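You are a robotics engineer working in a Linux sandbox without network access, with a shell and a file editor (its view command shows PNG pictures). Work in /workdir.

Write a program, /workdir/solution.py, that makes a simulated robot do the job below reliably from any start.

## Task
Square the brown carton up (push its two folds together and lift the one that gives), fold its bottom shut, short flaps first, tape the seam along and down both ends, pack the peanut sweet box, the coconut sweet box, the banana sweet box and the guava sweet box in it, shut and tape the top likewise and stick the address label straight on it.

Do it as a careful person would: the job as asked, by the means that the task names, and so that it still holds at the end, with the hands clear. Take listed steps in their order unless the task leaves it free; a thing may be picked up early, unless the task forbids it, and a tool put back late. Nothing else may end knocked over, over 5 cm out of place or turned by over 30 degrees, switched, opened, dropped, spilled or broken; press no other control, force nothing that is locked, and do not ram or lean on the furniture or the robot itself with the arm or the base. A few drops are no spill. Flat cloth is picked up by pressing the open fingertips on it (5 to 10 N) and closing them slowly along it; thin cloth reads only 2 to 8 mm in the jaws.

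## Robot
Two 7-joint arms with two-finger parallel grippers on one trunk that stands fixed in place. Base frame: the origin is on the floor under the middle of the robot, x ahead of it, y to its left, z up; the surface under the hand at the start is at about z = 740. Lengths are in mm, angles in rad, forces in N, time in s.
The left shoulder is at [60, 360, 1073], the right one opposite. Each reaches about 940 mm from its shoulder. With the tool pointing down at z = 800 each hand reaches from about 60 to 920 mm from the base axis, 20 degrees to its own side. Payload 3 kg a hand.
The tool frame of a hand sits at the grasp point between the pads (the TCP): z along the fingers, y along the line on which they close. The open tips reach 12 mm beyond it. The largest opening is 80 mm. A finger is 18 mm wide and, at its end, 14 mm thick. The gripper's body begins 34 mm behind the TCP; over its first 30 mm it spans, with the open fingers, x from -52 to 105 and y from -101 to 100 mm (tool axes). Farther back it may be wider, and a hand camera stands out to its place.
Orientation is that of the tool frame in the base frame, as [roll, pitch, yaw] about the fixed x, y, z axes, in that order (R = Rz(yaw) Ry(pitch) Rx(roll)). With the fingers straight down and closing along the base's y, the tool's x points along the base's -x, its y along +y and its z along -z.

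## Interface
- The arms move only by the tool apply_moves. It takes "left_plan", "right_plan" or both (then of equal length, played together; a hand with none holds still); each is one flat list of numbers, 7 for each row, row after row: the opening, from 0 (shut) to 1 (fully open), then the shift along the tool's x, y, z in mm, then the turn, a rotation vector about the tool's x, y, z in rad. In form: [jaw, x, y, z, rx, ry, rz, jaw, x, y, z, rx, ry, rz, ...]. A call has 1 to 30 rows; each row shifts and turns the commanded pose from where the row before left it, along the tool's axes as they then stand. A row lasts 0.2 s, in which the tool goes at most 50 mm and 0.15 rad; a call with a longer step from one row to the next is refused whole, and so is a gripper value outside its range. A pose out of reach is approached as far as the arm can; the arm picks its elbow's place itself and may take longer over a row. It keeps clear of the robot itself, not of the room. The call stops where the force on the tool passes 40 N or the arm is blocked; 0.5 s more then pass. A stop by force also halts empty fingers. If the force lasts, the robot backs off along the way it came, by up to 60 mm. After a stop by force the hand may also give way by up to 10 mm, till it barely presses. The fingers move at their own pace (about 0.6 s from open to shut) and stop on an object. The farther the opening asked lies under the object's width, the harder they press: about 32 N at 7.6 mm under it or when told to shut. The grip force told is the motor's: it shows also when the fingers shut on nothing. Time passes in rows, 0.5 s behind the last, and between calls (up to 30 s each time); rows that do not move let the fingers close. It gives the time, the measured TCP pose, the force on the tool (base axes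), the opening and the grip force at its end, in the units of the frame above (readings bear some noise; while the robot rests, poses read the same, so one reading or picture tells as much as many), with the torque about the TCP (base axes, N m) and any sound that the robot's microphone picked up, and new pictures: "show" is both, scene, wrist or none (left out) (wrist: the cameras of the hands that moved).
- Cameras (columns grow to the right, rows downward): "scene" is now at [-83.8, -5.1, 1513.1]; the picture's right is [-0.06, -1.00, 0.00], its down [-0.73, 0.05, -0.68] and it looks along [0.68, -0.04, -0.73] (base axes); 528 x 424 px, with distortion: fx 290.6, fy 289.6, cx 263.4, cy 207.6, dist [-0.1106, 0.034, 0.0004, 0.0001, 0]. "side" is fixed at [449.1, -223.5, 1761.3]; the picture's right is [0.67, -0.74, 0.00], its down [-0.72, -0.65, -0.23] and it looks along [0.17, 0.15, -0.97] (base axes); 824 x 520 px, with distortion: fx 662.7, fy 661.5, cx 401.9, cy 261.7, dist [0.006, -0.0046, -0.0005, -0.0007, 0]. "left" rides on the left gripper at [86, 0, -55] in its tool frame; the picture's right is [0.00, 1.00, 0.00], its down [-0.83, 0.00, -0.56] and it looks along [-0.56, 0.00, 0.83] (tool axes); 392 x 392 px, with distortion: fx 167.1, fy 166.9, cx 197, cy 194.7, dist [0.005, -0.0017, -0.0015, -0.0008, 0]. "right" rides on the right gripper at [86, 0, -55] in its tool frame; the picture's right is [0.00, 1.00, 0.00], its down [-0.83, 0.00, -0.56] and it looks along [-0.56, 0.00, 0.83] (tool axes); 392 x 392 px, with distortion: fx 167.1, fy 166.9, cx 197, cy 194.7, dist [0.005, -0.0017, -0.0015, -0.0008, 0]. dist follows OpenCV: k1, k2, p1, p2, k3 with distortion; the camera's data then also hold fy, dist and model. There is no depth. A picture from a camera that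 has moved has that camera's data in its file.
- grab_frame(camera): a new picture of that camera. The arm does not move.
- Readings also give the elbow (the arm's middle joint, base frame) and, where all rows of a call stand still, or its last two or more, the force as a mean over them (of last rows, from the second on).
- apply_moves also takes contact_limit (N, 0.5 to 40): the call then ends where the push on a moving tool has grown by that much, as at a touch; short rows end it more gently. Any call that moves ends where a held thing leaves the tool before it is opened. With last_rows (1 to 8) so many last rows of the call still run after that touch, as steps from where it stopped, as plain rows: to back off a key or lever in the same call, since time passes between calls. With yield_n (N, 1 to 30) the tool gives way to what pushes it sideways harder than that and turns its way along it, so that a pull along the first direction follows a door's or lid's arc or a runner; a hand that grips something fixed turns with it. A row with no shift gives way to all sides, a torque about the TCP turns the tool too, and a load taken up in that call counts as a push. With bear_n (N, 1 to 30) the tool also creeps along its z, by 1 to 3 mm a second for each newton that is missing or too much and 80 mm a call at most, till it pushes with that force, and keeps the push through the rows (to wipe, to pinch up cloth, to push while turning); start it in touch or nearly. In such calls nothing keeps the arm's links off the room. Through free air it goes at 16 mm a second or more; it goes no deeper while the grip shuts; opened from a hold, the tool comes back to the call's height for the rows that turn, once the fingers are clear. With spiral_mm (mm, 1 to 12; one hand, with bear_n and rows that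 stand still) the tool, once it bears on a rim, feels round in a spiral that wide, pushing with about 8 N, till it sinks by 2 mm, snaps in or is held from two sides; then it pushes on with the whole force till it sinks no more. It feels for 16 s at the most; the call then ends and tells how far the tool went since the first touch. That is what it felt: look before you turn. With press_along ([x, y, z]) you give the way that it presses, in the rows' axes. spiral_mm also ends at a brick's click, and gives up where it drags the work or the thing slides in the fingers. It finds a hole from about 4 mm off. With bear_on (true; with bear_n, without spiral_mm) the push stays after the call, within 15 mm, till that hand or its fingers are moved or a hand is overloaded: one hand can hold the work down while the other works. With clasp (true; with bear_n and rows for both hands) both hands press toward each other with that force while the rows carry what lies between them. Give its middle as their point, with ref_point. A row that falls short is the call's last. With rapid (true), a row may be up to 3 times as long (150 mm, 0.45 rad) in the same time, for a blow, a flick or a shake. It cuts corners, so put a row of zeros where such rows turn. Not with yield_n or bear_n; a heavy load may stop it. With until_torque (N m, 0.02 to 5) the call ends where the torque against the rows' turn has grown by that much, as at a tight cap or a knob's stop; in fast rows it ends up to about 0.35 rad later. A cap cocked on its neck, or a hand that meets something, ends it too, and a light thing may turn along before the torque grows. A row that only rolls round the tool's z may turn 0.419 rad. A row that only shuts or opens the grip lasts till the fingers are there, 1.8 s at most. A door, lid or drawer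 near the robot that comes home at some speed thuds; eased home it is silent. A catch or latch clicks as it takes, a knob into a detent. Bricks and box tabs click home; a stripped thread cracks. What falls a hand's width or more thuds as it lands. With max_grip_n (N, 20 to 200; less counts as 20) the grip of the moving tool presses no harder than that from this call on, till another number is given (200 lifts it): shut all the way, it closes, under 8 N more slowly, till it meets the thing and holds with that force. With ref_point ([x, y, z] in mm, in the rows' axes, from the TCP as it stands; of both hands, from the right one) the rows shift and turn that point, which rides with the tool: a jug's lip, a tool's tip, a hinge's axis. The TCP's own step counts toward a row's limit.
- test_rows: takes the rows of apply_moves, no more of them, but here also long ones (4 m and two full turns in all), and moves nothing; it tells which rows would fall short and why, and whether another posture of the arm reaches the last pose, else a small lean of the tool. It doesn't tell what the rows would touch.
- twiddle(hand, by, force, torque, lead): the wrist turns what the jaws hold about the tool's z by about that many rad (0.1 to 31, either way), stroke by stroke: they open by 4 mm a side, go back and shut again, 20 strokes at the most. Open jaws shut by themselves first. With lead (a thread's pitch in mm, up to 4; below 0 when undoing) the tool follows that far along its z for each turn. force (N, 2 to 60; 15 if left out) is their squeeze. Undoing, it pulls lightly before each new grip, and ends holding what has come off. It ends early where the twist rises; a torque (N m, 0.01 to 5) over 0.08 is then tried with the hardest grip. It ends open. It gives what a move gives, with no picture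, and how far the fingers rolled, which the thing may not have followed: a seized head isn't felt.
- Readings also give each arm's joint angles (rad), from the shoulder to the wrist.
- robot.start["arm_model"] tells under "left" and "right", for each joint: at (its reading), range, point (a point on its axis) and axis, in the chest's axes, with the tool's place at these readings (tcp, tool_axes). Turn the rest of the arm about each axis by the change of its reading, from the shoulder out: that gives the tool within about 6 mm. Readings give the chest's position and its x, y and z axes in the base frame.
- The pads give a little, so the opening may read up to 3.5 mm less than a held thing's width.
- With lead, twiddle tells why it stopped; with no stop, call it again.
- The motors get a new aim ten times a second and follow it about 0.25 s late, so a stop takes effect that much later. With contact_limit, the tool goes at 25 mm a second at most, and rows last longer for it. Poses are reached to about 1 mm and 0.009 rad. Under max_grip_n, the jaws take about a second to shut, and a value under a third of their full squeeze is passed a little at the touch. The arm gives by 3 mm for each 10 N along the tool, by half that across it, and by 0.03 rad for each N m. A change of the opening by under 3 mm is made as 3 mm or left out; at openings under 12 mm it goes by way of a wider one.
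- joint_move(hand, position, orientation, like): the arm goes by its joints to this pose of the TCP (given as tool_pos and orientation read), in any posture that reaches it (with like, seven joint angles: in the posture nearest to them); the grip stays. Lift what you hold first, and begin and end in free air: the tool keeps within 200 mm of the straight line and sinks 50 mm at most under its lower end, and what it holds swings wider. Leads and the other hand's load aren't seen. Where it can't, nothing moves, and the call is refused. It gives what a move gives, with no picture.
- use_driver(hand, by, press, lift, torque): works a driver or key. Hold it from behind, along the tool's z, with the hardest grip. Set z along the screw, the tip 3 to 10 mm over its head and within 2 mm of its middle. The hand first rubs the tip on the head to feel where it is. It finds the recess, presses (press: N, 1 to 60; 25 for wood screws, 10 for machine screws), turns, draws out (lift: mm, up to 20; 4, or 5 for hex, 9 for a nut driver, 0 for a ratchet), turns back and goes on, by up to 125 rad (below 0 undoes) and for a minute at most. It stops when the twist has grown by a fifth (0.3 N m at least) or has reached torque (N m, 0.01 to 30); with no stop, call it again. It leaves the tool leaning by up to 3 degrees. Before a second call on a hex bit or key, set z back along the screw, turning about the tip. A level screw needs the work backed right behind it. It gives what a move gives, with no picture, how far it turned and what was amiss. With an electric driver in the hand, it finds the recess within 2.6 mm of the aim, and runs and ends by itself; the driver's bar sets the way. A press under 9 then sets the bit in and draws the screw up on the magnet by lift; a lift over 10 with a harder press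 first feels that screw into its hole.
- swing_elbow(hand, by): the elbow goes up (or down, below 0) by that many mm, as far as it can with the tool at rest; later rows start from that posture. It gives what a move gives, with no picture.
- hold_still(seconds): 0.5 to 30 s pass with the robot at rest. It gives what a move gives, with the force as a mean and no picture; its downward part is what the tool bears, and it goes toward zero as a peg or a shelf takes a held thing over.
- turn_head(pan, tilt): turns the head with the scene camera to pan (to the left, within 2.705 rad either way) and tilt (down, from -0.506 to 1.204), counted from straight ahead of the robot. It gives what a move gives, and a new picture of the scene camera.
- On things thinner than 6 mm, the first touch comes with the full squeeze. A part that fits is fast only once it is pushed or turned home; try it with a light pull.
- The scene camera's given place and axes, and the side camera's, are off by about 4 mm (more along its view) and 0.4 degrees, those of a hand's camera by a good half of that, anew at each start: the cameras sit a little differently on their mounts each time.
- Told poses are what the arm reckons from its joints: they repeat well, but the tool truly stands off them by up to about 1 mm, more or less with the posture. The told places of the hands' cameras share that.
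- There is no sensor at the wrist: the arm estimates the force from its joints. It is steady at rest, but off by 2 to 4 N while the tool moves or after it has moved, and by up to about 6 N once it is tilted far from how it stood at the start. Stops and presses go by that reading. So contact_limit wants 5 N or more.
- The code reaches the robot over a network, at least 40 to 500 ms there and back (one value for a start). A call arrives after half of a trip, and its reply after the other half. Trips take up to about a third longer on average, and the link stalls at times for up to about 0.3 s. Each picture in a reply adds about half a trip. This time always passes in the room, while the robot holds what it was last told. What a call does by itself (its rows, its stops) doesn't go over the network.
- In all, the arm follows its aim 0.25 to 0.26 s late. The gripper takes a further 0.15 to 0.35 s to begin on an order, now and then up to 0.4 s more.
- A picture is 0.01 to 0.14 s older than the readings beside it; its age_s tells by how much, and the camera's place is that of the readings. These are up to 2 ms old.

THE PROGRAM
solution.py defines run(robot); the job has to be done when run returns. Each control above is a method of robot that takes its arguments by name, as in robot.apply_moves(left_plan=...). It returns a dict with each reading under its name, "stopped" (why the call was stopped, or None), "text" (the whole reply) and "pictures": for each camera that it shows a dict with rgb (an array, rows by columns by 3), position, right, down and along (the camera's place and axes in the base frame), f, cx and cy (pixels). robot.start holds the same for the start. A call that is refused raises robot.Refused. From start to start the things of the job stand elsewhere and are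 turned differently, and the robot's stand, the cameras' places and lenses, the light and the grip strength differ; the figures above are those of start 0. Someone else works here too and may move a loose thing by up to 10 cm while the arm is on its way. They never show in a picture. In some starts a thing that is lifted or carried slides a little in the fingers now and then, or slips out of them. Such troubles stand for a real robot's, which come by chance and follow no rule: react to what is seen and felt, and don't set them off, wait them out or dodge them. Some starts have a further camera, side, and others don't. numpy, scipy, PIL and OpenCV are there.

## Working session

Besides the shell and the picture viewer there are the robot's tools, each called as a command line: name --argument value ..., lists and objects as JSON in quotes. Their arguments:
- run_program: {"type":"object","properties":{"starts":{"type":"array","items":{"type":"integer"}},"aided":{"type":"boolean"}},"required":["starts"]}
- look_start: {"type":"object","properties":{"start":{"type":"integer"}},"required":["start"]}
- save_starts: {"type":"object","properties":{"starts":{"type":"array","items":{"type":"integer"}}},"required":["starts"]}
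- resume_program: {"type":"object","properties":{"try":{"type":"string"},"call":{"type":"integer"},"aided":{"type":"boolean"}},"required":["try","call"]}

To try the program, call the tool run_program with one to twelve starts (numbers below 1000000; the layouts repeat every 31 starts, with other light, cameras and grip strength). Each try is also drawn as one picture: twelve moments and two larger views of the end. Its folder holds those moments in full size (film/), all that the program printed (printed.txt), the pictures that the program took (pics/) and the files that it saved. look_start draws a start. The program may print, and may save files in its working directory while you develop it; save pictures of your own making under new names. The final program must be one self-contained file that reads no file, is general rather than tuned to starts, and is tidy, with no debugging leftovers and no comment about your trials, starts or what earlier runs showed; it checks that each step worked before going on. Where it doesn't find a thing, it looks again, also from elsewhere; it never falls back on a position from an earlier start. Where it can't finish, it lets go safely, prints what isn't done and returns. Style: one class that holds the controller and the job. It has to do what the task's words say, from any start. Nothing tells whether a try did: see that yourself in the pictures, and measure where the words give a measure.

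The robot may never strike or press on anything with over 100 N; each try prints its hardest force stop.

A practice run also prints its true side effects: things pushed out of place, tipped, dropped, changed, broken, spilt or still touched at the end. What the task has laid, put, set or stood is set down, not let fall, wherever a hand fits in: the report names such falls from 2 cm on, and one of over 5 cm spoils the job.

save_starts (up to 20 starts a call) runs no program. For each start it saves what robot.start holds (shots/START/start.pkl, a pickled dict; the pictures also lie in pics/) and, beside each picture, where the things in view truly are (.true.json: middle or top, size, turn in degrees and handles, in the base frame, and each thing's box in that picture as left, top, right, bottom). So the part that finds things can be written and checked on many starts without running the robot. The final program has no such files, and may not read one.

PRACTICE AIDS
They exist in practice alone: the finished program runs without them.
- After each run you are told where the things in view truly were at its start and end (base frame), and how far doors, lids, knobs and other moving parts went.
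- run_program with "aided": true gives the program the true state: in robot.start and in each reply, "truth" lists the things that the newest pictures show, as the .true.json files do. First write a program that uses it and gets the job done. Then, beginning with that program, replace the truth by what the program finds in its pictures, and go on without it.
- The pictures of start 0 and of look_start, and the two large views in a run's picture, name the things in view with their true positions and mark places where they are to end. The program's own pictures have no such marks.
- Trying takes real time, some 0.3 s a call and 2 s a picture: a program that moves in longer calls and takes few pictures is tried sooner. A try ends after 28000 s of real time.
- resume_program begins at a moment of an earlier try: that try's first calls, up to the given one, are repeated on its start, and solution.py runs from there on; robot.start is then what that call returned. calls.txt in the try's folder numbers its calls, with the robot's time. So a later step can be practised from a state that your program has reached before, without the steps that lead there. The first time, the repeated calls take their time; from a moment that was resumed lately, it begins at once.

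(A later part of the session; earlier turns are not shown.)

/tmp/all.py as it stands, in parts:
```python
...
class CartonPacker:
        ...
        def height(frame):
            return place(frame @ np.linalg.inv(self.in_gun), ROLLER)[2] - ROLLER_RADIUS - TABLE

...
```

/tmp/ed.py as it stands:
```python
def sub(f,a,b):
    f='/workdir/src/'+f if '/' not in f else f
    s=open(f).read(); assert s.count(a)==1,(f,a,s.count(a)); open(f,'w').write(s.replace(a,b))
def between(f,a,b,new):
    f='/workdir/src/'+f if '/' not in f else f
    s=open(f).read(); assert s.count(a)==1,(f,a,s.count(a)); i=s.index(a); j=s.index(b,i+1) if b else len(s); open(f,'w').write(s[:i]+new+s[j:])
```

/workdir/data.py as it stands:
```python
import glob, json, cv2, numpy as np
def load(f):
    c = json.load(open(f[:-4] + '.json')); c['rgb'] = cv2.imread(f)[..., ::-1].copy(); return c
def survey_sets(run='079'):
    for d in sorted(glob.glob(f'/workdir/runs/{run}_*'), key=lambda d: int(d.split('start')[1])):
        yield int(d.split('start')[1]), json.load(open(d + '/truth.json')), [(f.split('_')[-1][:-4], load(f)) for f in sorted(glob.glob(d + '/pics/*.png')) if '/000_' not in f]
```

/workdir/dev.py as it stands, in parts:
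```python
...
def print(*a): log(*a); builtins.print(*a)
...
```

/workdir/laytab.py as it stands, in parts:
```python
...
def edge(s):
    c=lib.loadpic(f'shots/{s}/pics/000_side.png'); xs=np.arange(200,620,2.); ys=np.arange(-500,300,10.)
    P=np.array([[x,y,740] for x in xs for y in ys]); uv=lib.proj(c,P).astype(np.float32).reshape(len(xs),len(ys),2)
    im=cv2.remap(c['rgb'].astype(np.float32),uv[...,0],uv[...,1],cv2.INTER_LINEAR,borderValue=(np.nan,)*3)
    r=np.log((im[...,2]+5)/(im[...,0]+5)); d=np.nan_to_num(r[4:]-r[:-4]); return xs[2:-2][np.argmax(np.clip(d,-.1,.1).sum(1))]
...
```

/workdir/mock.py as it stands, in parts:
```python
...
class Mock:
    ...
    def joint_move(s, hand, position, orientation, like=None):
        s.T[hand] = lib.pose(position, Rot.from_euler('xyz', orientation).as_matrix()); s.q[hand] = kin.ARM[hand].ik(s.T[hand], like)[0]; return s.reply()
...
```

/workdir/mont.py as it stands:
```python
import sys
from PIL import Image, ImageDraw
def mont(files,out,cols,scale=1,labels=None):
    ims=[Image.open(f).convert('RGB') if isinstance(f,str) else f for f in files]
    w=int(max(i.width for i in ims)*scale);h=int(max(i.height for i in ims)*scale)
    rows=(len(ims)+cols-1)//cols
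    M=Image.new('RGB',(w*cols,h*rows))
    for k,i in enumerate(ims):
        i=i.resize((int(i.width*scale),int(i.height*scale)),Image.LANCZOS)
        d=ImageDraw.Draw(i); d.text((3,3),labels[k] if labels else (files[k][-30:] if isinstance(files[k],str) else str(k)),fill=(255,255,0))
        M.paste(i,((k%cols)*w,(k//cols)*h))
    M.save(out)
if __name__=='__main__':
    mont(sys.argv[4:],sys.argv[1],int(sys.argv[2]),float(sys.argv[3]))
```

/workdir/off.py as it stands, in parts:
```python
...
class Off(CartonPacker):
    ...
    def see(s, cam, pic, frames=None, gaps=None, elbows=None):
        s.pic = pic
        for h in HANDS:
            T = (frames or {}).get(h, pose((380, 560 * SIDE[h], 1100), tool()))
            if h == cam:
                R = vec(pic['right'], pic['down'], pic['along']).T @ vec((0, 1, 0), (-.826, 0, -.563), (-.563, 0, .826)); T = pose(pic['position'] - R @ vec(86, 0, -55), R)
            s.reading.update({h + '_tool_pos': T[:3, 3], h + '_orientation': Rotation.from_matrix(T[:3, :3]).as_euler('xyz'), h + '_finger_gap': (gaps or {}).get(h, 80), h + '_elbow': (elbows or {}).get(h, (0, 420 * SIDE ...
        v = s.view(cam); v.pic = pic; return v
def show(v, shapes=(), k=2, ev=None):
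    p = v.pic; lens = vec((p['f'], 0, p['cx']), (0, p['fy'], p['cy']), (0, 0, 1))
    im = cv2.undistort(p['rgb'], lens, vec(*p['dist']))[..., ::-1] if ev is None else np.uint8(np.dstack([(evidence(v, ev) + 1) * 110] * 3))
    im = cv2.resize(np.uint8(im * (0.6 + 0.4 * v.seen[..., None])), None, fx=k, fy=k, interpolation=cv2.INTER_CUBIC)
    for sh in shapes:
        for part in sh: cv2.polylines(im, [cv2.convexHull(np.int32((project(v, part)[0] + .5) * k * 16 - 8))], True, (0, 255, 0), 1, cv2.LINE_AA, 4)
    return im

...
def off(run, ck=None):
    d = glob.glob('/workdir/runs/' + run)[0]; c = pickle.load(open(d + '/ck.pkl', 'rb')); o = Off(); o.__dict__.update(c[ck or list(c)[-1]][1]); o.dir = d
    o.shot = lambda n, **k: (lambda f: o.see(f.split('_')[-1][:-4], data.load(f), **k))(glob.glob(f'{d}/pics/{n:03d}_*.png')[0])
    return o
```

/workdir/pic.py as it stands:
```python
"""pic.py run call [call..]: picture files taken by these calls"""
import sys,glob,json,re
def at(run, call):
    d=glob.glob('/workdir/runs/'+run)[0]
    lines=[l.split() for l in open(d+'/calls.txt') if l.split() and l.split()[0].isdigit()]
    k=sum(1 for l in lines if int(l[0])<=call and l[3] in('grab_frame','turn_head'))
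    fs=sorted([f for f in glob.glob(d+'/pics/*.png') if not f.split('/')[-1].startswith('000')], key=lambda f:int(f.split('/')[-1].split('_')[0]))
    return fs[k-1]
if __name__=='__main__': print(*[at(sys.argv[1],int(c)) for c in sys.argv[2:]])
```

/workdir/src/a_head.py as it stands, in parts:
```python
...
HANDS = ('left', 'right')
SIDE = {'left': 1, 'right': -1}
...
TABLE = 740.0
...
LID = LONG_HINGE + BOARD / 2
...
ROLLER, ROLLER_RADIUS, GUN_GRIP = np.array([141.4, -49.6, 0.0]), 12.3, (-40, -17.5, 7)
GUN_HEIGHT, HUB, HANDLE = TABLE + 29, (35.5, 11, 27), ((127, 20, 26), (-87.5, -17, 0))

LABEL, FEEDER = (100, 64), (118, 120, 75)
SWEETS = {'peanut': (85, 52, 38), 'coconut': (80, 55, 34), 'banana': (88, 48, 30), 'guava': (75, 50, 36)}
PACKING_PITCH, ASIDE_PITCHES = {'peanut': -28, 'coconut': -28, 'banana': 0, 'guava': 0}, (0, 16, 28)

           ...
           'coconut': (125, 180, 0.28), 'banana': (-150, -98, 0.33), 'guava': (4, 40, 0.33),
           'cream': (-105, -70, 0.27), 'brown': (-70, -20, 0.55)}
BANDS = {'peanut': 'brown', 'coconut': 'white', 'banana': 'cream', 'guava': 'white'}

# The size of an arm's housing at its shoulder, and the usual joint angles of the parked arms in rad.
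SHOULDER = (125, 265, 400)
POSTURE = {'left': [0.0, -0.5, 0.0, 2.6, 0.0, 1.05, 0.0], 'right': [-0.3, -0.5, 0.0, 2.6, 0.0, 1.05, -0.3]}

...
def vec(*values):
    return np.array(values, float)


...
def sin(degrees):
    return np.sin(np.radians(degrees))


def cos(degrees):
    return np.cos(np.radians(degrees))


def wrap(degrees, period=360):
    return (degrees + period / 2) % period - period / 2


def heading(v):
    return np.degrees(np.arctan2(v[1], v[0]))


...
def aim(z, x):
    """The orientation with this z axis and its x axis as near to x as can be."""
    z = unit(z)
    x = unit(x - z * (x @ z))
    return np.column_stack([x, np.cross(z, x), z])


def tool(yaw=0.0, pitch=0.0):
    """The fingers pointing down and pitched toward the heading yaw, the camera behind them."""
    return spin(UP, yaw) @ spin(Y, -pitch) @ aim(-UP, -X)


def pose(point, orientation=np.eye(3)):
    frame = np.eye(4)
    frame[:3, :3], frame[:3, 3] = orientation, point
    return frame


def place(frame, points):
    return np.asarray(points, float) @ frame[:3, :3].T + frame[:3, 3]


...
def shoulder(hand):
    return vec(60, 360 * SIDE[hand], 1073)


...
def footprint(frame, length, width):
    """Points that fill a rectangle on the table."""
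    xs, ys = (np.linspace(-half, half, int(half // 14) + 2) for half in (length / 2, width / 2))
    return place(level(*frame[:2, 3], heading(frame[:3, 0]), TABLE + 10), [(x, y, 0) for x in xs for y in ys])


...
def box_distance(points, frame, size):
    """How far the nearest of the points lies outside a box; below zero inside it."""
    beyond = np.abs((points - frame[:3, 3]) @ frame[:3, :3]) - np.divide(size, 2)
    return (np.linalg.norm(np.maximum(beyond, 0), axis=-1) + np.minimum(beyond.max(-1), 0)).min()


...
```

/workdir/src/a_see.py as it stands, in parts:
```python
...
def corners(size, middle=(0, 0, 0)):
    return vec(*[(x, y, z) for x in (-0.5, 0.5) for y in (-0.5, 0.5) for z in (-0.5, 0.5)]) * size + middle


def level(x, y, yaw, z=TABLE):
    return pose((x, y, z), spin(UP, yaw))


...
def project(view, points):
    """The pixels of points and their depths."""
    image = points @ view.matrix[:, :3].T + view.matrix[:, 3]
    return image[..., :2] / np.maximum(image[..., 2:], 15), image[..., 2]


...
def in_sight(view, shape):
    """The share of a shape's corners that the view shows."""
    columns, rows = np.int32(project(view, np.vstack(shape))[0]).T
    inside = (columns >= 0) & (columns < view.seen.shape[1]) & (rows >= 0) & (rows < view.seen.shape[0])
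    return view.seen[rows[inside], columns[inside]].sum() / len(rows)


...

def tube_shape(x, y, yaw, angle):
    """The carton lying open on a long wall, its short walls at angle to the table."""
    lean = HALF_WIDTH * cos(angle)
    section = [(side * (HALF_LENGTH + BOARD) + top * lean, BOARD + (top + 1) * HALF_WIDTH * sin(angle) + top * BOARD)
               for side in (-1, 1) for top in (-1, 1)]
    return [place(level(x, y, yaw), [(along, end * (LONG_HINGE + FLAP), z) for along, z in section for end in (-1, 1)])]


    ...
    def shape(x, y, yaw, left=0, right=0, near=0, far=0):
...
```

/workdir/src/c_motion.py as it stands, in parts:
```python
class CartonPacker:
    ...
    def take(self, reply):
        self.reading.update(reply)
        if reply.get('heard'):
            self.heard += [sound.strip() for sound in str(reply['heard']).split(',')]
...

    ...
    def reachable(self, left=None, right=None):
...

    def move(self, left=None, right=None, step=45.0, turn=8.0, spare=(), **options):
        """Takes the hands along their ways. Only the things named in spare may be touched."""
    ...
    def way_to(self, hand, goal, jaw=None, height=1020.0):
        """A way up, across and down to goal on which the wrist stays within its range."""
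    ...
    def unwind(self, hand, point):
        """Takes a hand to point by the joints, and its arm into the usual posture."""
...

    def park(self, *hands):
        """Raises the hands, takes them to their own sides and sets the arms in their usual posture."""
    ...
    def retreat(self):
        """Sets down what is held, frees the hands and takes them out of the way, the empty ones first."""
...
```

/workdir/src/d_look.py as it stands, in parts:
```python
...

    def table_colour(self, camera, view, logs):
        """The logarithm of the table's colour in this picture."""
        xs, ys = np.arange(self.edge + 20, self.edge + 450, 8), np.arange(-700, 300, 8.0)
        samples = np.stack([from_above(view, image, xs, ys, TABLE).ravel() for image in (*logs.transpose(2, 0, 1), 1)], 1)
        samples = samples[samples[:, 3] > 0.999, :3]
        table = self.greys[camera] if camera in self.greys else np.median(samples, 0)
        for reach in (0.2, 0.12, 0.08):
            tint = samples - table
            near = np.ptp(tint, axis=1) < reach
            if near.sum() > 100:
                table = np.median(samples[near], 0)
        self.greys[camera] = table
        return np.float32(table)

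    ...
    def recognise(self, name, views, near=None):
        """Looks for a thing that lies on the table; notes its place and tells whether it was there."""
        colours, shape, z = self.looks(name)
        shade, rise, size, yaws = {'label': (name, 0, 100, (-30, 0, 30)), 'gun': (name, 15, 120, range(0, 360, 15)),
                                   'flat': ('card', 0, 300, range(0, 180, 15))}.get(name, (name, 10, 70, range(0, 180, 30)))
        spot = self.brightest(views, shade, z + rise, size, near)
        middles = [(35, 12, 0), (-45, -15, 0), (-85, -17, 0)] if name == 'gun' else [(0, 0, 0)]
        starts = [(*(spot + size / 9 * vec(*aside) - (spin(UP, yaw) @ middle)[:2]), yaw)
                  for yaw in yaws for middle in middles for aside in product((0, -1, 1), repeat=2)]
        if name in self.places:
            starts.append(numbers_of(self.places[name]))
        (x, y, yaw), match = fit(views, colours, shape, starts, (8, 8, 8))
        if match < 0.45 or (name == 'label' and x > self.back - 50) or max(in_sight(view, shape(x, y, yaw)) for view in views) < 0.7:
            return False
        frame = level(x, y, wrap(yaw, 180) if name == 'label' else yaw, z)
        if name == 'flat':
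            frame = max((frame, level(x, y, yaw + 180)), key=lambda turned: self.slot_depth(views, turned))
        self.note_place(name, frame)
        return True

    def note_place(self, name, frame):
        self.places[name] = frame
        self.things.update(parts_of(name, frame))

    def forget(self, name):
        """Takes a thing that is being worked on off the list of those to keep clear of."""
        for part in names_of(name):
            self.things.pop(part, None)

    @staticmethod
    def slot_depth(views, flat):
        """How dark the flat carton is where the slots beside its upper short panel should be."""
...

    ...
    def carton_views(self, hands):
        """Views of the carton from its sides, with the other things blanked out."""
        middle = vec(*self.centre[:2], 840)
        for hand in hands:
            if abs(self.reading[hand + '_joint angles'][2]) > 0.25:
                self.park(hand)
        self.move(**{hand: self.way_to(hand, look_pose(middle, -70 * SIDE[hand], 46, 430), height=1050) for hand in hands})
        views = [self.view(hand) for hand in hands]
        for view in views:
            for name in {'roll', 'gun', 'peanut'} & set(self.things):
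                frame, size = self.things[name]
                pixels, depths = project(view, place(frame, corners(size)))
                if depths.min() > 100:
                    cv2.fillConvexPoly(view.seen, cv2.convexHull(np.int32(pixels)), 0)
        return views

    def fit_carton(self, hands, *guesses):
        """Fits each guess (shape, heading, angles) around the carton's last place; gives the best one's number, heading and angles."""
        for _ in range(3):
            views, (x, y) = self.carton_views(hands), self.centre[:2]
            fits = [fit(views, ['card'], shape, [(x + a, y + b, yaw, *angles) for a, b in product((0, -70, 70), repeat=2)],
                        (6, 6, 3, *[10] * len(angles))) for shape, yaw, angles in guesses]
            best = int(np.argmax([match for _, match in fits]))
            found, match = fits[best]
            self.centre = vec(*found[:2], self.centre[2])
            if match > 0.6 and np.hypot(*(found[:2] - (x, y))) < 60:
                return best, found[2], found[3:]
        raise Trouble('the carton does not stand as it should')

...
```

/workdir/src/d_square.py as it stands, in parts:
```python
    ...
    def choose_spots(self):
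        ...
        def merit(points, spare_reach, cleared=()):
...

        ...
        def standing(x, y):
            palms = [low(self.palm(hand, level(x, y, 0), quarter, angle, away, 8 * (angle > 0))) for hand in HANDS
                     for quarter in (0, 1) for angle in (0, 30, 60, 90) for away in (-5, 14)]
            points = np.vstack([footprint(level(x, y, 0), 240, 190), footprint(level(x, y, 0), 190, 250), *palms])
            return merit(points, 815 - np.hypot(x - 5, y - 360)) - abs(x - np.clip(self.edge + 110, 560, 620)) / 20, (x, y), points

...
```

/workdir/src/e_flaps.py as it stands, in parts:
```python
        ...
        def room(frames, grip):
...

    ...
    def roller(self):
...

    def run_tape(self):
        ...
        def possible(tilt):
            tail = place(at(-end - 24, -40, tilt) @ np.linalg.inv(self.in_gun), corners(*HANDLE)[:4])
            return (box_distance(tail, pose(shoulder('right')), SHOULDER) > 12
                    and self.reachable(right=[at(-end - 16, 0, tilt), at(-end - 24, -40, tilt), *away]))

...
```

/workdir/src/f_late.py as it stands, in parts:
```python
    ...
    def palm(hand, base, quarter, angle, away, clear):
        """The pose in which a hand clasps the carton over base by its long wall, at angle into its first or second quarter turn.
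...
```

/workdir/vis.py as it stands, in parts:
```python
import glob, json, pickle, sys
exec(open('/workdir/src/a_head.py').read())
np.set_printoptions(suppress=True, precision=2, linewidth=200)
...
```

```bash
cd /workdir; python3 - <<'E'
exec(open('/tmp/ed.py').read())
between('c_motion.py', "    def unwind(self", "    def retreat(self)", '''    def park(self, *hands):
        """Raises the hands, takes them to their own sides and sets the arms in their usual posture; a wound-up arm goes by its joints."""
        goals = {hand: pose((430, 400 * SIDE[hand] - 60, 1060), tool()) for hand in hands}
        ways = {hand: self.way_to(hand, goal) for hand, goal in goals.items()}
        if self.reachable(**ways):
            self.move(**ways)
        for hand, goal in goals.items():
            if np.abs(vec(*self.reading[hand + '_joint angles']) - POSTURE[hand]).max() > 0.35:
                self.take(self.robot.joint_move(hand=hand, position=goal[:3, 3].tolist(), orientation=[np.pi, 0.0, np.pi], like=POSTURE[hand]))
                self.target[hand] = goal

''')
E
cat > /tmp/t_spot.py <<'E'
exec(open('/workdir/off.py').read())
o=off('104_start119','square_up'); self=o
def low(frame):
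    points = place(frame, self.hand_points)
    return points[points[:, 2] < TABLE + FEEDER[2] + 20]
print(o.places['label'][:2,3], o.places['gun'][:2,3])
for x in (505,520,535,550,565):
    row=[]
    for y in range(-270,-149,15):
        palms = [low(self.palm(hand, level(x, y, 0), quarter, angle, away, 8 * (angle > 0))) for hand in HANDS for quarter in (0, 1) for angle in (0, 30, 60, 90) for away in (-5, 14)]
        points = np.vstack([footprint(level(x, y, 0), 240, 190), footprint(level(x, y, 0), 190, 250), *palms])
        row.append('%4.0f/%4.0f'%(self.room(points), 815 - np.hypot(x - 5, y - 360)))
    print(x,' '.join(row))
E
python3 /tmp/t_spot.py; grep -E "^(38[4-9]|39[0-7]) " runs/104_start119/log.txt | grep -v None | sed -E 's/ l \[.*\| r/ r/' | cut -c1-150; ls runs/104_start119/film | head -30
```

```text
[634.725 -28.113] [ 541.301 -597.437]
505   17/  11   16/  22   16/  34   15/  45   12/  57    8/  68    1/  79   -4/  90   -8/ 101
520   16/   1   12/  13    9/  24    7/  36    7/  47    6/  58   -4/  69  -10/  80  -10/  90
535   15/  -8   11/   3    7/  14    7/  26   -4/  37   -9/  48  -10/  58  -10/  69  -10/  79
550   13/ -18    9/  -7    7/   4    7/  15   -3/  26  -10/  37  -10/  48  -10/  58  -10/  69
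565   11/ -28    8/ -17    8/  -6    7/   5   -6/  16  -10/  27  -10/  37  -10/  47  -10/  58
384 t=511.8 r [399.3, -261.1, 1106.4] F[1.8, -2.3, 9.0] g22.3 q[-0.637, -0.035, 0.269, 2.604, 1.299, 2.119, 0.086] rip, rip, rip 
386 t=517.6 r [278.5, -260.2, 1077.5] F[1.2, -5.1, -1.6] g22.3 q[-0.661, -0.244, 0.182, 2.866, 1.031, 2.155, -0.403] rip, rip, rip, rip 
389 t=522.3 r [242.5, -259.0, 1044.4] F[6.0, -1.3, 1.7] g25.9 q[-0.661, -0.225, 0.155, 2.941, 0.922, 2.084, -0.614]  
391 t=523.9 r [251.3, -259.6, 1036.3] F[1.0, -3.6, -2.2] g25.6 q[-0.649, -0.169, 0.164, 2.911, 0.927, 2.054, -0.649]  
393 t=525.7 r [252.5, -260.1, 1012.4] F[4.0, 0.1, -2.2] g25.2 q[-0.642, -0.07, 0.168, 2.897, 0.911, 1.986, -0.698]  
395 t=527.2 r [238.7, -260.0, 1009.8] F[15.3, 0.8, -13.0] g28.4 q[-0.653, -0.093, 0.154, 2.934, 0.887, 1.979, -0.709]  
397 t=530.2 r [352.0, -260.7, 1167.7] F[-1.0, -2.9, -6.6] g22.0 q[-0.67, -0.342, 0.22, 2.747, 1.363, 2.251, 0.281]  
00_0s.png
01_14s.png
02_49s.png
03_90s.png
04_130s.png
05_210s.png
06_295s.png
07_418s.png
08_577s.png
09_686s.png
10_803s.png
11_898s.png
```

```bash
cd /workdir; for r in 104_start117 104_start114 101_start108 101_start98; do echo $r; grep -E "run_tape" runs/$r/moves.txt | sed -n '8,13p' | cut -c1-170 | sed -E 's/<run_tape:[0-9]+|<tape:[0-9]+//; s/l\[.*g79.9//'; done; echo 119 later; grep -E "run_tape" runs/104_start119/moves.txt | sed -n '21,26p;34,39p' | cut -c1-170 | sed -E 's/<run_tape:[0-9]+|<tape:[0-9]+//; s/l\[.*g79.9//'; grep "  #.* gun after" runs/104_start119/out.txt; python3 mont.py v/m.png 2 1 runs/104_start119/film/08_577s.png runs/104_start119/film/09_686s.png
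```

```text
104_start117
378 t=653 run_tape:1286 r[ 278 -191 1078] F[4.  3.1 1.7] g22.3 rip rip rip rip rip rip rip rip
384 t=660 run_tape:1295 r[ 242 -191 1043] F[ 3.1  3.5 -1.3] g22.1 
386 t=662 run_tape:1297 r[ 250 -191 1036] F[-2.1  4.4 -2.2] g22.3 rip
388 t=664 run_tape:1297 r[ 250 -191 1012] F[-0.7  2.9 -3.6] g22.3 rip
390 t=667 run_tape:1298 r[ 234 -191 1012] F[ 3.5  3.  -3.4] g22.3 
392 t=670 run_tape:1299  r[ 352 -191 1168] F[ 3.   4.9 -3.8] g22.1 snap
104_start114
443 t=673 run_tape:1286 r[ 316 -238 1078] F[-4.4 -2.6 -5.7] g21.8 rip rip rip rip rip rip rip rip
448 t=682 run_tape:1295 r[ 256 -238 1014] F[-1.3 -2.7 -4.3] g21.8 
450 t=684 run_tape:1297 r[ 264 -238 1007] F[-6.5 -3.5 -5.7] g21.8 rip
452 t=686 run_tape:1297 r[ 264 -238  983] F[-3.9 -2.  -3. ] g21.8 
454 t=688 run_tape:1298 r[ 248 -238  983] F[-0.7 -0.1 -5.2] g21.8 
456 t=692 run_tape:1299  r[ 390 -238 1169] F[-2.6 -1.6 -3.5] g21.8 
101_start108
433 t=616 run_tape:1277 r[ 311 -231 1078] F[ 0.6  1.8 -0.8] g22.2 rip rip rip rip rip rip rip rip
438 t=624 run_tape:1286 r[ 249 -231 1014] F[ 0.4 -0.1 -4.9] g22.2 
440 t=626 run_tape:1288 r[ 257 -231 1007] F[-2.9  0.  -3.9] g22.2 rip
442 t=628 run_tape:1288 r[ 257 -231  983] F[-4.1  0.  -4.3] g22.2 
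444 t=630 run_tape:1289 r[ 241 -231  984] F[ 0.7 -0.1 -3.4] g22.2 
446 t=633 run_tape:1290 l[ 528  -21 1039] F[-1.9 -1.7  0.1] g80.0 r[ 384 -232 1169] F[-0.4  0.6 -4.1] g22.2 
101_start98
342 t=485 run_tape:1277 r[ 331 -253 1078] F[ 4.9 -5.3  0.4] g22.2 rip rip rip rip rip rip rip rip
347 t=493 run_tape:1286 r[ 270 -254 1013] F[ 2.4 -3.7 -2.3] g22.0 
349 t=494 run_tape:1288 r[ 277 -253 1006] F[-6.5 -4.7 -1.2] g22.0 rip
351 t=496 run_tape:1288 r[ 277 -253  982] F[-5.4 -3.9 -1.1] g22.0 rip
353 t=498 run_tape:1289 r[ 263 -253  982] F[ 2.7 -7.  -3.6] g22.0 
355 t=501 run_tape:1290 l[ 546  -37 1033] F[-0.3 -2.  -0.6] g80.0 r[ 404 -251 1168] F[ 1.4 -5.7 -5.6] g22.0 snap
119 later
496 t=652 run_tape:1286 r[ 281 -261 1075] F[ 0.4 -3.  -0.4] g22.3 rip rip rip rip rip rip rip
499 t=657 run_tape:1295 r[ 246 -260 1041] F[ 3.1 -2.3  0.2] g24.1 
501 t=658 run_tape:1297 r[ 253 -260 1033] F[-4.8 -3.2 -4.4] g23.4 
503 t=660 run_tape:1297 r[ 254 -261 1009] F[-3.7 -1.9 -6.7] g23.4 
505 t=662 run_tape:1298 r[ 243 -262 1007] F[ 20.7  -0.9 -16. ] g24.1 
507 t=665 run_tape:1299  r[ 354 -262 1165] F[-1.6 -2.5 -6.6] g22.0 rip snap
653 t=842 run_tape:1286 r[ 284 -268 1083] F[ 2.4 -1.6 -2.7] g22.0 rip rip rip rip rip rip rip rip
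656 t=847 run_tape:1295 r[ 248 -267 1050] F[ 4.4 -2.3 -0.2] g23.4 
658 t=848 run_tape:1297 r[ 255 -268 1041] F[-0.5 -2.7 -4.1] g23.0 
660 t=850 run_tape:1297 r[ 256 -267 1017] F[-3.3 -2.7 -2.6] g23.0 
662 t=852 run_tape:1298 r[ 245 -268 1015] F[ 23.9   0.3 -18.1] g23.8 
664 t=855 run_tape:1299  r[ 361 -271 1174] F[ 1.1 -4.1 -6.3] g22.0 rip snap
  #398 gun after in_gun [-41.3 -17.5   7. ] centre [ 5.6 -0.4  3.8] handle [-87.8 -17.4  -7.3] droop -6.7 31.9
  #508 gun after in_gun [-39.3 -17.5   7. ] centre [ 6.1  0.2 -1.4] handle [-87.5 -17.3  -2.7] droop -0.8 32.1
  #665 gun after in_gun [-47.4 -17.5   7. ] centre [2.8 0.7 4.7] handle [-90.6 -17.6   3.4] droop -0.8 31.8
```

View /workdir/v/m.png

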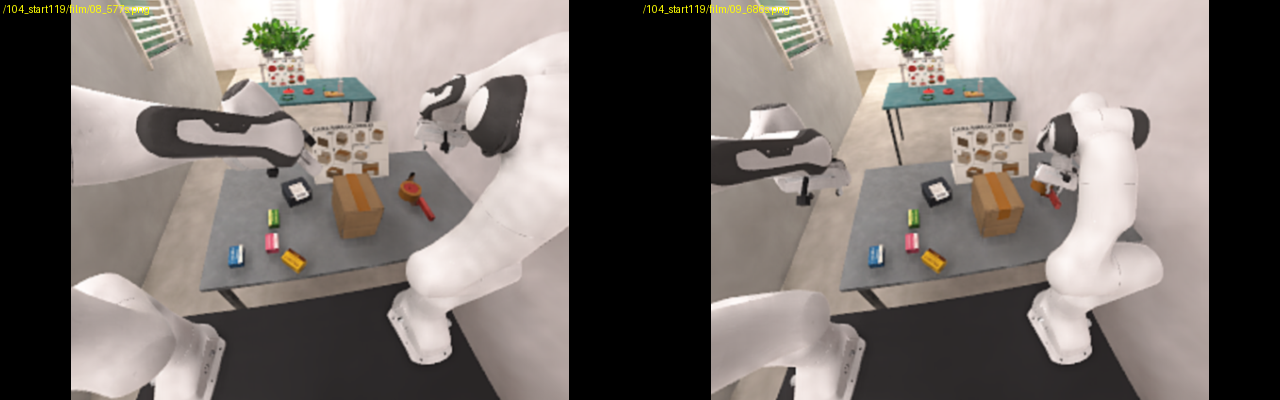

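```bash
cd /workdir; grep -E "hold_seam" runs/104_start119/moves.txt | tail -n +9 | cut -c1-150; grep -E "TROUBLE.*hold_seam|err \[.*th=" runs/104_start119/out.txt | tail -9 | cut -c1-220; python3 - <<'E'
exec(open('/tmp/ed.py').read())
sub('a_head.py', """# The size of an arm's housing at its shoulder, and the usual joint angles of the parked arms in rad.
SHOULDER = (125, 265, 400)
""", """# How far an arm's housing swings out round its shoulder, and the usual joint angles of the parked arms in rad.
SHOULDER = 135
""")
sub('e_flaps.py', "return (box_distance(tail, pose(shoulder('right')), SHOULDER) > 12", "return (np.linalg.norm((tail - shoulder('right'))[:, :2], axis=1).min() > SHOULDER")
sub('d_square.py', """            return merit(points, 815 - np.hypot(x - 5, y - 360)) - abs""", """            left_reach, gun_tail = 815 - np.hypot(x - 5, y - 360), np.hypot(x - 429, y + 337) - SHOULDER
            return merit(points, min(left_reach, gun_tail)) - abs""")
E
```

```text
555 t=722 hold_seam:1132<tape:1305 l[ 443 -260 1032] F[-1.8 -2.4  0.4] g79.9 
583 t=750 hold_seam:1132<tape:1305 l[ 445 -260 1050] F[-2.4 -0.3 -0.8] g79.9 
611 t=779 hold_seam:1132<tape:1305 l[ 443 -260 1002] F[-1.1  0.1  1.2] g79.9 
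613 t=782 hold_seam:1134<tape:1305 l[ 443 -259  941] F[-2.8 -1.1  1.2] g79.9 
615 t=786 hold_seam:1135<tape:1305 l[ 443 -260  941] F[-2.7 -1.   1.1] g23.0 
617 t=787 hold_seam:1136<tape:1305 l[ 444 -261  932] F[-3.2 -0.6 10. ] g23.0 
      err [ 0.4 -0.4  0.8] 0.5 th=89 kB=-44 kt=0 fB=-43 ft=1 lB=-0 rB=0
      err [ 1.7 -2.   0.8] 0.7 th=90 kB=-44 kt=0 fB=-43 ft=1 lB=62 rB=61
      err [2.2 1.  0.7] 0.2 th=90 kB=51 kt=2 fB=51 ft=1 lB=87 lt=-0 rB=87
      err [ 2.3 -1.4  0.8] -0.0 th=90 kB=90 kt=1 fB=90 ft=0 lB=90 rB=90
      err [ 1.5 -1.3  0.8] -0.5 th=90 kB=90 kt=1 fB=90 ft=0 lB=90 rB=90
TROUBLE 555 hold_seam:1132<tape:1305 stopped in row 12 (left hand): the force on the tool passed its limit at 56 N 
      err [ 1.8 -1.6  0.8] 0.0 th=90 kB=90 kt=1 fB=90 ft=0 lB=90 rB=90
TROUBLE 583 hold_seam:1132<tape:1305 stopped in row 12 (left hand): the force on the tool passed its limit at 58 N 
      err [ 1.9 -0.7  0.8] -0.7 th=90 kB=90 kt=1 fB=90 ft=0 lB=90 rB=90
```

```bash
cd /workdir; python3 - <<'E'
exec(open('/tmp/ed.py').read())
sub('c_motion.py', "pose((430, 400 * SIDE[hand] - 60, 1060), tool())", "pose((430, 430 * SIDE[hand] - 90, 1060), tool())")
sub('a_head.py', "'right': [-0.3, -0.5, 0.0, 2.6, 0.0, 1.05, -0.3]}", "'right': [-0.4, -0.45, 0.0, 2.55, 0.0, 1.05, -0.4]}")
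sub('a_head.py', """((127, 20, 26), (-87.5, -17, 0))
""", """((127, 20, 26), (-87.5, -17, 0))

# The gun may come to rest on an edge, on its tail and its roller or its roll: what then points up in its frame, and that frame's height.
GUN_ON_EDGE = (((0.115, 0.993, 0), TABLE + 45), ((0.37, -0.93, 0), TABLE + 49.5))
""")
sub('a_head.py', "'cream': (-105, -70, 0.27), 'brown': (-70, -20, 0.55)}", "'cream': (-105, -70, 0.27), 'brown': (-70, -20, 0.55), 'tape': (-75, -15, 0.7)}")
sub('a_see.py', '''def tube_shape(x, y, yaw, angle):''', '''def on_edge(rest, x, y, yaw):
    """The frame of the gun in one of its ways to rest on an edge."""
    return level(x, y, yaw, rest[1]) @ pose((0, 0, 0), aim(rest[0], X).T)


def gun_body(frame):
    """The gun's handle, its roll and its roller."""
    rim = vec(*[(cos(angle), sin(angle), side) for angle in range(0, 360, 20) for side in (-1, 1)])
    return [place(frame, part) for part in (corners(*HANDLE), (*HUB[:2], 1) + rim * (52, 52, 25), ROLLER + rim * (12, 12, 24))]


def tube_shape(x, y, yaw, angle):''')
between('d_look.py', "        (x, y, yaw), match = fit(views, colours, shape, starts, (8, 8, 8))", "    def note_place", '''        (x, y, yaw), match = fit(views, colours, shape, starts, (8, 8, 8))
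        frame = level(x, y, wrap(yaw, 180) if name == 'label' else yaw, z)
        match *= max(in_sight(view, shape(x, y, yaw)) for view in views) > 0.7
        if name == 'gun' and match < 0.75:
            match, frame = max((match, frame), *[self.fit_on_edge(views, rest, starts) for rest in GUN_ON_EDGE], key=first)
        if match < 0.45 or (name == 'label' and x > self.back - 50):
            return False
        if name == 'flat':
            frame = max((frame, level(x, y, yaw + 180)), key=lambda turned: self.slot_depth(views, turned))
        self.note_place(name, frame)
        return True

    @staticmethod
    def fit_on_edge(views, rest, starts):
        """How well the gun, resting on an edge, matches the views, and its frame."""
        found, match = fit(views, ['gun', 'tape'], lambda *numbers: gun_body(on_edge(rest, *numbers)), starts, (8, 8, 8))
        frame = on_edge(rest, *found)
        return match * (max(in_sight(view, gun_body(frame)) for view in views) > 0.7), frame

''')
E
cat > /tmp/t_edge.py <<'E'
exec(open('/workdir/off.py').read())
from pic import at
_f=fit
def fit(*a,**k):
    r=_f(*a,**k); FITS.append(r); return r
ims=[]
for run,calls,truth in (('104_start114',(491,495,497,499,524,529,534,539),'A 565 -511 -7'),('104_start116',(312,316,318,320,350,355,360),'B 809 -359 -170')):
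    o=off(run,'trouble2'); print(run,truth); home=o.places['gun']
    for n in calls:
        f=at(run,n); cam=f.split('_')[-1][:-4]; v=o.see(cam,data.load(f)); FITS=[]; o.places['gun']=home
        t=time.time(); ok=o.recognise('gun',[v]); print(n,cam,ok,'%.1fs'%(time.time()-t),' | '.join('%s %.2f'%(np.round(a),m) for a,m in FITS), np.round(o.places['gun'][2,:3],1))
        if ok: cv2.imwrite(f'v/e_{len(ims)}.png',show(v,[gun_body(o.places['gun'])],1.5)); ims.append(1)
E
rm -f v/e_*; python3 /tmp/t_edge.py; python3 mont.py v/m.png 4 0.75 v/e_*.png
```

```text
104_start114 A 565 -511 -7
491 right True 1.1s [ 393. -523.  182.] 0.99 | [ 559. -509.  353.] 0.45 | [ 450. -506.  180.] 0.83 [0.1 1.  0. ]
495 scene False 1.1s [ 575. -489.  -10.] 0.28 | [ 578. -511.  351.] 0.14 | [ 534. -502.  148.] -0.05 [0. 0. 1.]
497 scene False 1.1s [ 570. -485.  350.] 0.29 | [ 570. -507.  351.] 0.20 | [ 589. -516.  144.] 0.07 [0. 0. 1.]
499 scene False 1.1s [ 579. -495.  350.] 0.24 | [ 579. -519.  349.] 0.20 | [ 574. -513.  349.] 0.10 [0. 0. 1.]
524 right True 1.1s [ 570. -499.  -10.] 0.08 | [ 565. -512.  352.] 0.57 | [ 566. -512.  352.] 0.49 [0.1 1.  0. ]
529 right False 1.1s [ 495. -461.  277.] 0.82 | [ 576. -511.  352.] 0.45 | [ 605. -515.  170.] 0.43 [0. 0. 1.]
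534 right False 1.1s [ 385. -495.  170.] 0.86 | [ 564. -509.  354.] 0.35 | [ 565. -512.  349.] 0.20 [0. 0. 1.]
539 right False 1.1s [620. 192. 281.] 0.07 | [577. 295. 126.] 0.08 | [667. 318.  82.] 0.12 [0. 0. 1.]
104_start116 B 809 -359 -170
312 right False 1.1s [ 810. -377.  190.] 0.07 | [ 823. -257.  135.] -0.04 | [ 813. -225.  122.] -0.07 [0. 0. 1.]
316 scene False 1.1s [ 921. -340.  162.] -0.45 | [ 970. -363.  161.] -0.73 | [ 979. -364.  162.] -0.67 [0. 0. 1.]
318 scene False 1.1s [ 927. -339.  161.] -0.38 | [ 974. -364.  161.] -0.69 | [ 981. -364.  161.] -0.63 [0. 0. 1.]
320 scene False 1.0s [752. 299. 202.] -0.31 | [699. 264. 208.] -0.46 | [781. 299. 200.] -0.59 [0. 0. 1.]
350 right False 1.1s [1008. -344.  352.] -0.08 | [ 922. -335.  203.] -0.28 | [ 832. -366.  194.] -0.12 [0. 0. 1.]
355 right False 1.1s [ 915. -369.  129.] 0.11 | [1037. -427.  324.] 0.14 | [1014. -447.  312.] 0.14 [0. 0. 1.]
360 right False 1.1s [ 995. -300.   18.] -0.01 | [ 847. -374.   23.] -0.16 | [ 931. -377.  156.] -0.29 [0. 0. 1.]
```

View /workdir/v/m.png

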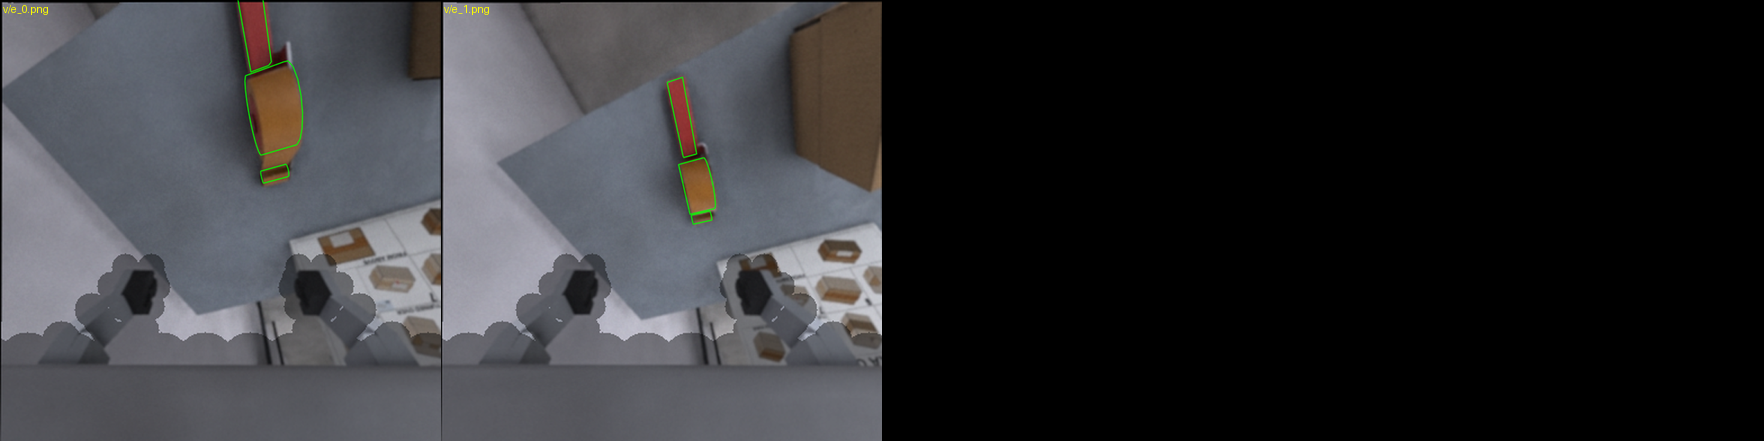

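```bash
cd /workdir; cat > /tmp/t_edge2.py <<'E'
exec(open('/workdir/off.py').read())
from pic import at
k=0
for run,calls,fr in (('104_start114',(524,495,534),on_edge(GUN_ON_EDGE[0],565,-511,-7)),('104_start116',(316,350,360),on_edge(GUN_ON_EDGE[1],809,-359,-170))):
    o=off(run,'trouble2')
    for n in calls:
        f=at(run,n); cam=f.split('_')[-1][:-4]; v=o.see(cam,data.load(f))
        B=gun_body(fr); m=np.zeros(v.seen.shape,np.uint8); cv2.fillConvexPoly(m,cv2.convexHull(np.int32(project(v,B[1])[0])),1); m=cv2.erode(m,np.ones((3,3)))>0
        print(run,n,'roll hue',np.percentile(v.hue[m],[10,30,50,70,90]),'strength',np.round(np.percentile(v.strength[m],[10,30,50,70,90]),2).tolist())
        c=np.int32(project(v,fr[:3,3])[0]); r=60 if cam=='scene' else 110; kk=480/(2*r)
        for ev in (None,['gun','tape']):
            im=show(v,[B],kk,ev); im=cv2.copyMakeBorder(im,240,240,240,240,0); x,y=np.int32(c*kk); cv2.imwrite(f'v/e_{k:02d}.png',im[y:y+480,x:x+480]); k+=1
E
rm -f v/e_*; python3 /tmp/t_edge2.py; python3 mont.py v/m.png 6 0.62 v/e_*.png
```

```text
104_start114 524 roll hue [-60.208 -58.538 -56.425 -54.322 -50.322] strength [0.63, 0.76, 0.82, 0.9, 0.96]
104_start114 495 roll hue [-56.106 -53.182 -50.303 -41.37   -9.057] strength [0.1, 0.53, 0.68, 0.74, 0.81]
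104_start114 534 roll hue [-57.427 -55.511 -54.229 -49.439  -1.841] strength [0.02, 0.72, 0.77, 0.8, 0.9]
104_start116 316 roll hue [-53.734 -49.557 -44.633 -39.125 -29.721] strength [0.15, 0.19, 0.37, 0.59, 0.71]
104_start116 350 roll hue [-53.389 -48.656 -46.265 -40.547  -5.55 ] strength [0.36, 0.49, 0.54, 0.61, 0.78]
104_start116 360 roll hue [-57.388 -54.89  -48.506 -27.249 146.527] strength [0.02, 0.05, 0.58, 0.76, 0.82]
```

View /workdir/v/m.png

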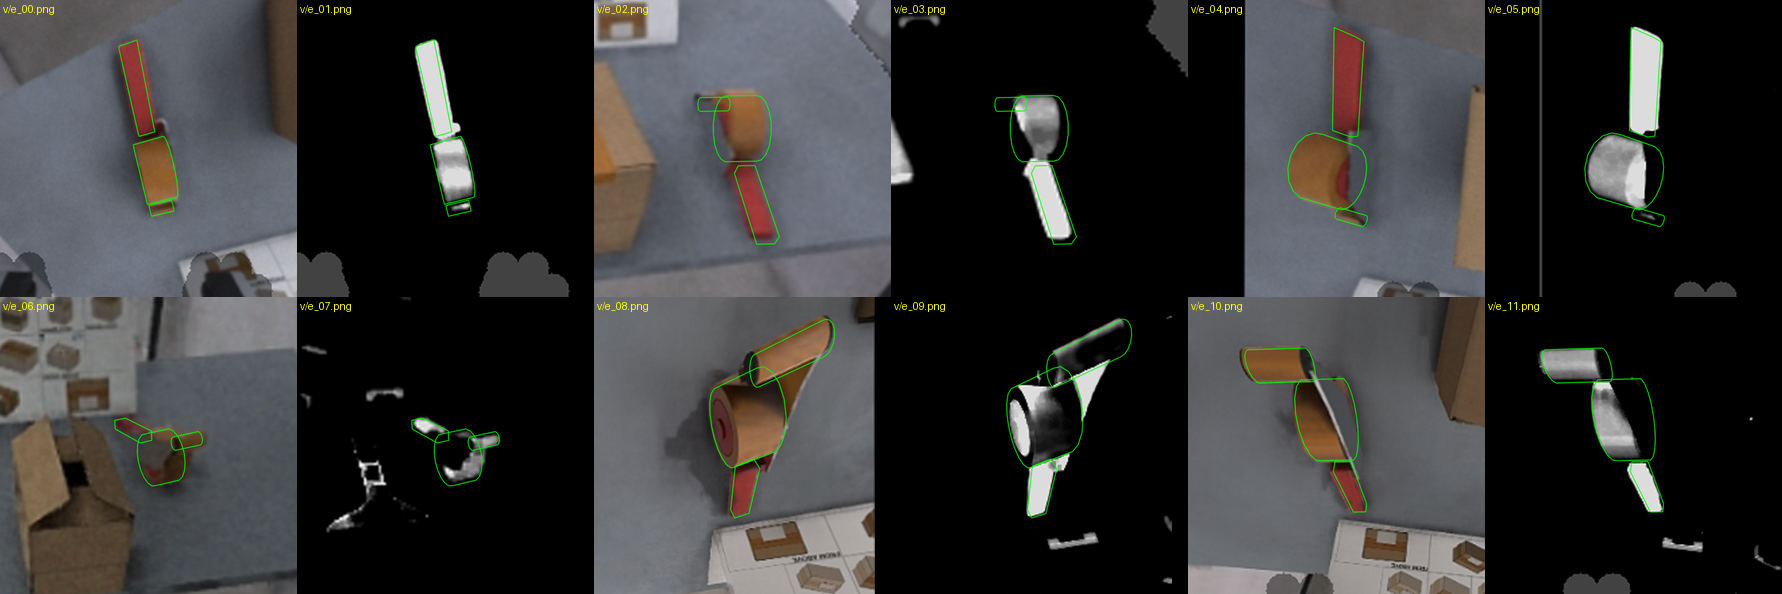

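```bash
cd /workdir; python3 - <<'E'
exec(open('/tmp/ed.py').read())
sub('a_head.py', "'tape': (-75, -15, 0.7)}", "'tape': (-75, -15, 0.38)}")
sub('a_see.py', '''    """The gun's handle, its roll and its roller."""
    rim = vec(*[(cos(angle), sin(angle), side) for angle in range(0, 360, 20) for side in (-1, 1)])
    return [place(frame, part) for part in (corners(*HANDLE), (*HUB[:2], 1) + rim * (52, 52, 25), ROLLER + rim * (12, 12, 24))]
''', '''    """The gun's handle, its roll, and its roller with the tape that runs to it."""
    rim = vec(*[(cos(angle), sin(angle), side) for angle in range(0, 360, 20) for side in (-1, 1)])
    roll = (*HUB[:2], 1) + rim * (52, 52, 25)
    return [place(frame, part) for part in (corners(*HANDLE), roll, np.vstack([ROLLER + rim * (12, 12, 24), roll[4:6]]))]
''')
sub('d_look.py', "if name == 'gun' and match < 0.75:", "if name == 'gun' and match < 0.75 and 'carton' in self.things:")
sub('d_look.py', '''    @staticmethod
    def fit_on_edge(views, rest, starts):
        """How well the gun, resting on an edge, matches the views, and its frame."""
''', '''    def fit_on_edge(self, views, rest, starts):
        """How well the gun, resting on an edge, matches the views, and its frame."""
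        self.blank(views, {'carton'})
''')
between('d_look.py', "        for view in views:\n            for name in {'roll'", "    def fit_carton", '''        self.blank(views, {'roll', 'gun', 'peanut'})
        return views

''')
sub('d_look.py', '''    def table_colour(self''', '''    def blank(self, views, names):
        """Leaves out of the views what the named things cover."""
        for view, name in product(views, names & set(self.things)):
            frame, size = self.things[name]
            pixels, depths = project(view, place(frame, corners(size)))
            if depths.min() > 100:
                cv2.fillConvexPoly(view.seen, cv2.convexHull(np.int32(pixels)), 0)

    def table_colour(self''')
s=open('/tmp/t_edge.py').read().replace("home=o.places['gun']","home=o.places['gun']; o.things['carton'] = (level(*o.centre[:2], heading(o.along)), (225, 165, 2 * (o.centre[2] + LID + 60 - TABLE)))")
open('/tmp/t_edge.py','w').write(s)
E
rm -f v/e_*; python3 /tmp/t_edge.py
```

```text
104_start114 A 565 -511 -7
491 right True 1.1s [ 393. -523.  182.] 0.99 | [ 563. -510.  353.] 0.92 | [ 546. -511.  354.] 0.63 [0.1 1.  0. ]
495 scene True 1.1s [ 575. -489.  -10.] 0.28 | [ 574. -512.  350.] 0.58 | [ 602. -522.  146.] 0.56 [0.1 1.  0. ]
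497 scene True 1.1s [ 570. -485.  350.] 0.29 | [ 570. -506.  351.] 0.56 | [ 596. -519.  145.] 0.54 [0.1 1.  0. ]
499 scene True 1.1s [ 579. -495.  350.] 0.24 | [ 576. -518.  350.] 0.59 | [ 604. -527.  147.] 0.58 [0.1 1.  0. ]
524 right True 1.1s [ 570. -499.  -10.] 0.08 | [ 564. -511.  353.] 0.92 | [ 565. -512.  352.] 0.52 [0.1 1.  0. ]
529 right True 1.1s [ 495. -461.  277.] 0.82 | [ 564. -510.  353.] 0.94 | [ 562. -511.  353.] 0.86 [0.1 1.  0. ]
534 right True 1.1s [ 385. -495.  170.] 0.86 | [ 564. -509.  353.] 0.64 | [ 563. -513.  349.] 0.22 [0.1 1.  0. ]
539 right False 1.1s [620. 192. 281.] 0.07 | [577. 295. 126.] 0.08 | [667. 318.  82.] 0.12 [0. 0. 1.]
104_start116 B 809 -359 -170
312 right False 1.1s [ 810. -377.  190.] 0.07 | [ 882. -338.  194.] 0.24 | [ 811. -360.  189.] 0.49 [0. 0. 1.]
316 scene False 1.0s [ 921. -340.  162.] -0.45 | [ 933. -287.   75.] 0.24 | [ 810. -365.  187.] 0.16 [0. 0. 1.]
318 scene False 1.1s [ 927. -339.  161.] -0.38 | [ 943. -294.   75.] 0.35 | [ 818. -371.  187.] 0.19 [0. 0. 1.]
320 scene False 1.0s [752. 299. 202.] -0.31 | [647. 215. 201.] -0.25 | [775. 300. 201.] -0.59 [0. 0. 1.]
350 right True 1.1s [1008. -344.  352.] -0.08 | [ 820. -394.  145.] 0.31 | [ 807. -359.  191.] 0.67 [ 0.4 -0.9  0. ]
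355 right False 1.0s [ 915. -369.  129.] 0.11 | [ 903. -371.   25.] 0.10 | [ 811. -362.  190.] 0.26 [0. 0. 1.]
360 right False 1.1s [ 995. -300.   18.] -0.01 | [ 848. -372.  200.] 0.13 | [ 809. -363.  189.] 0.38 [0. 0. 1.]
```

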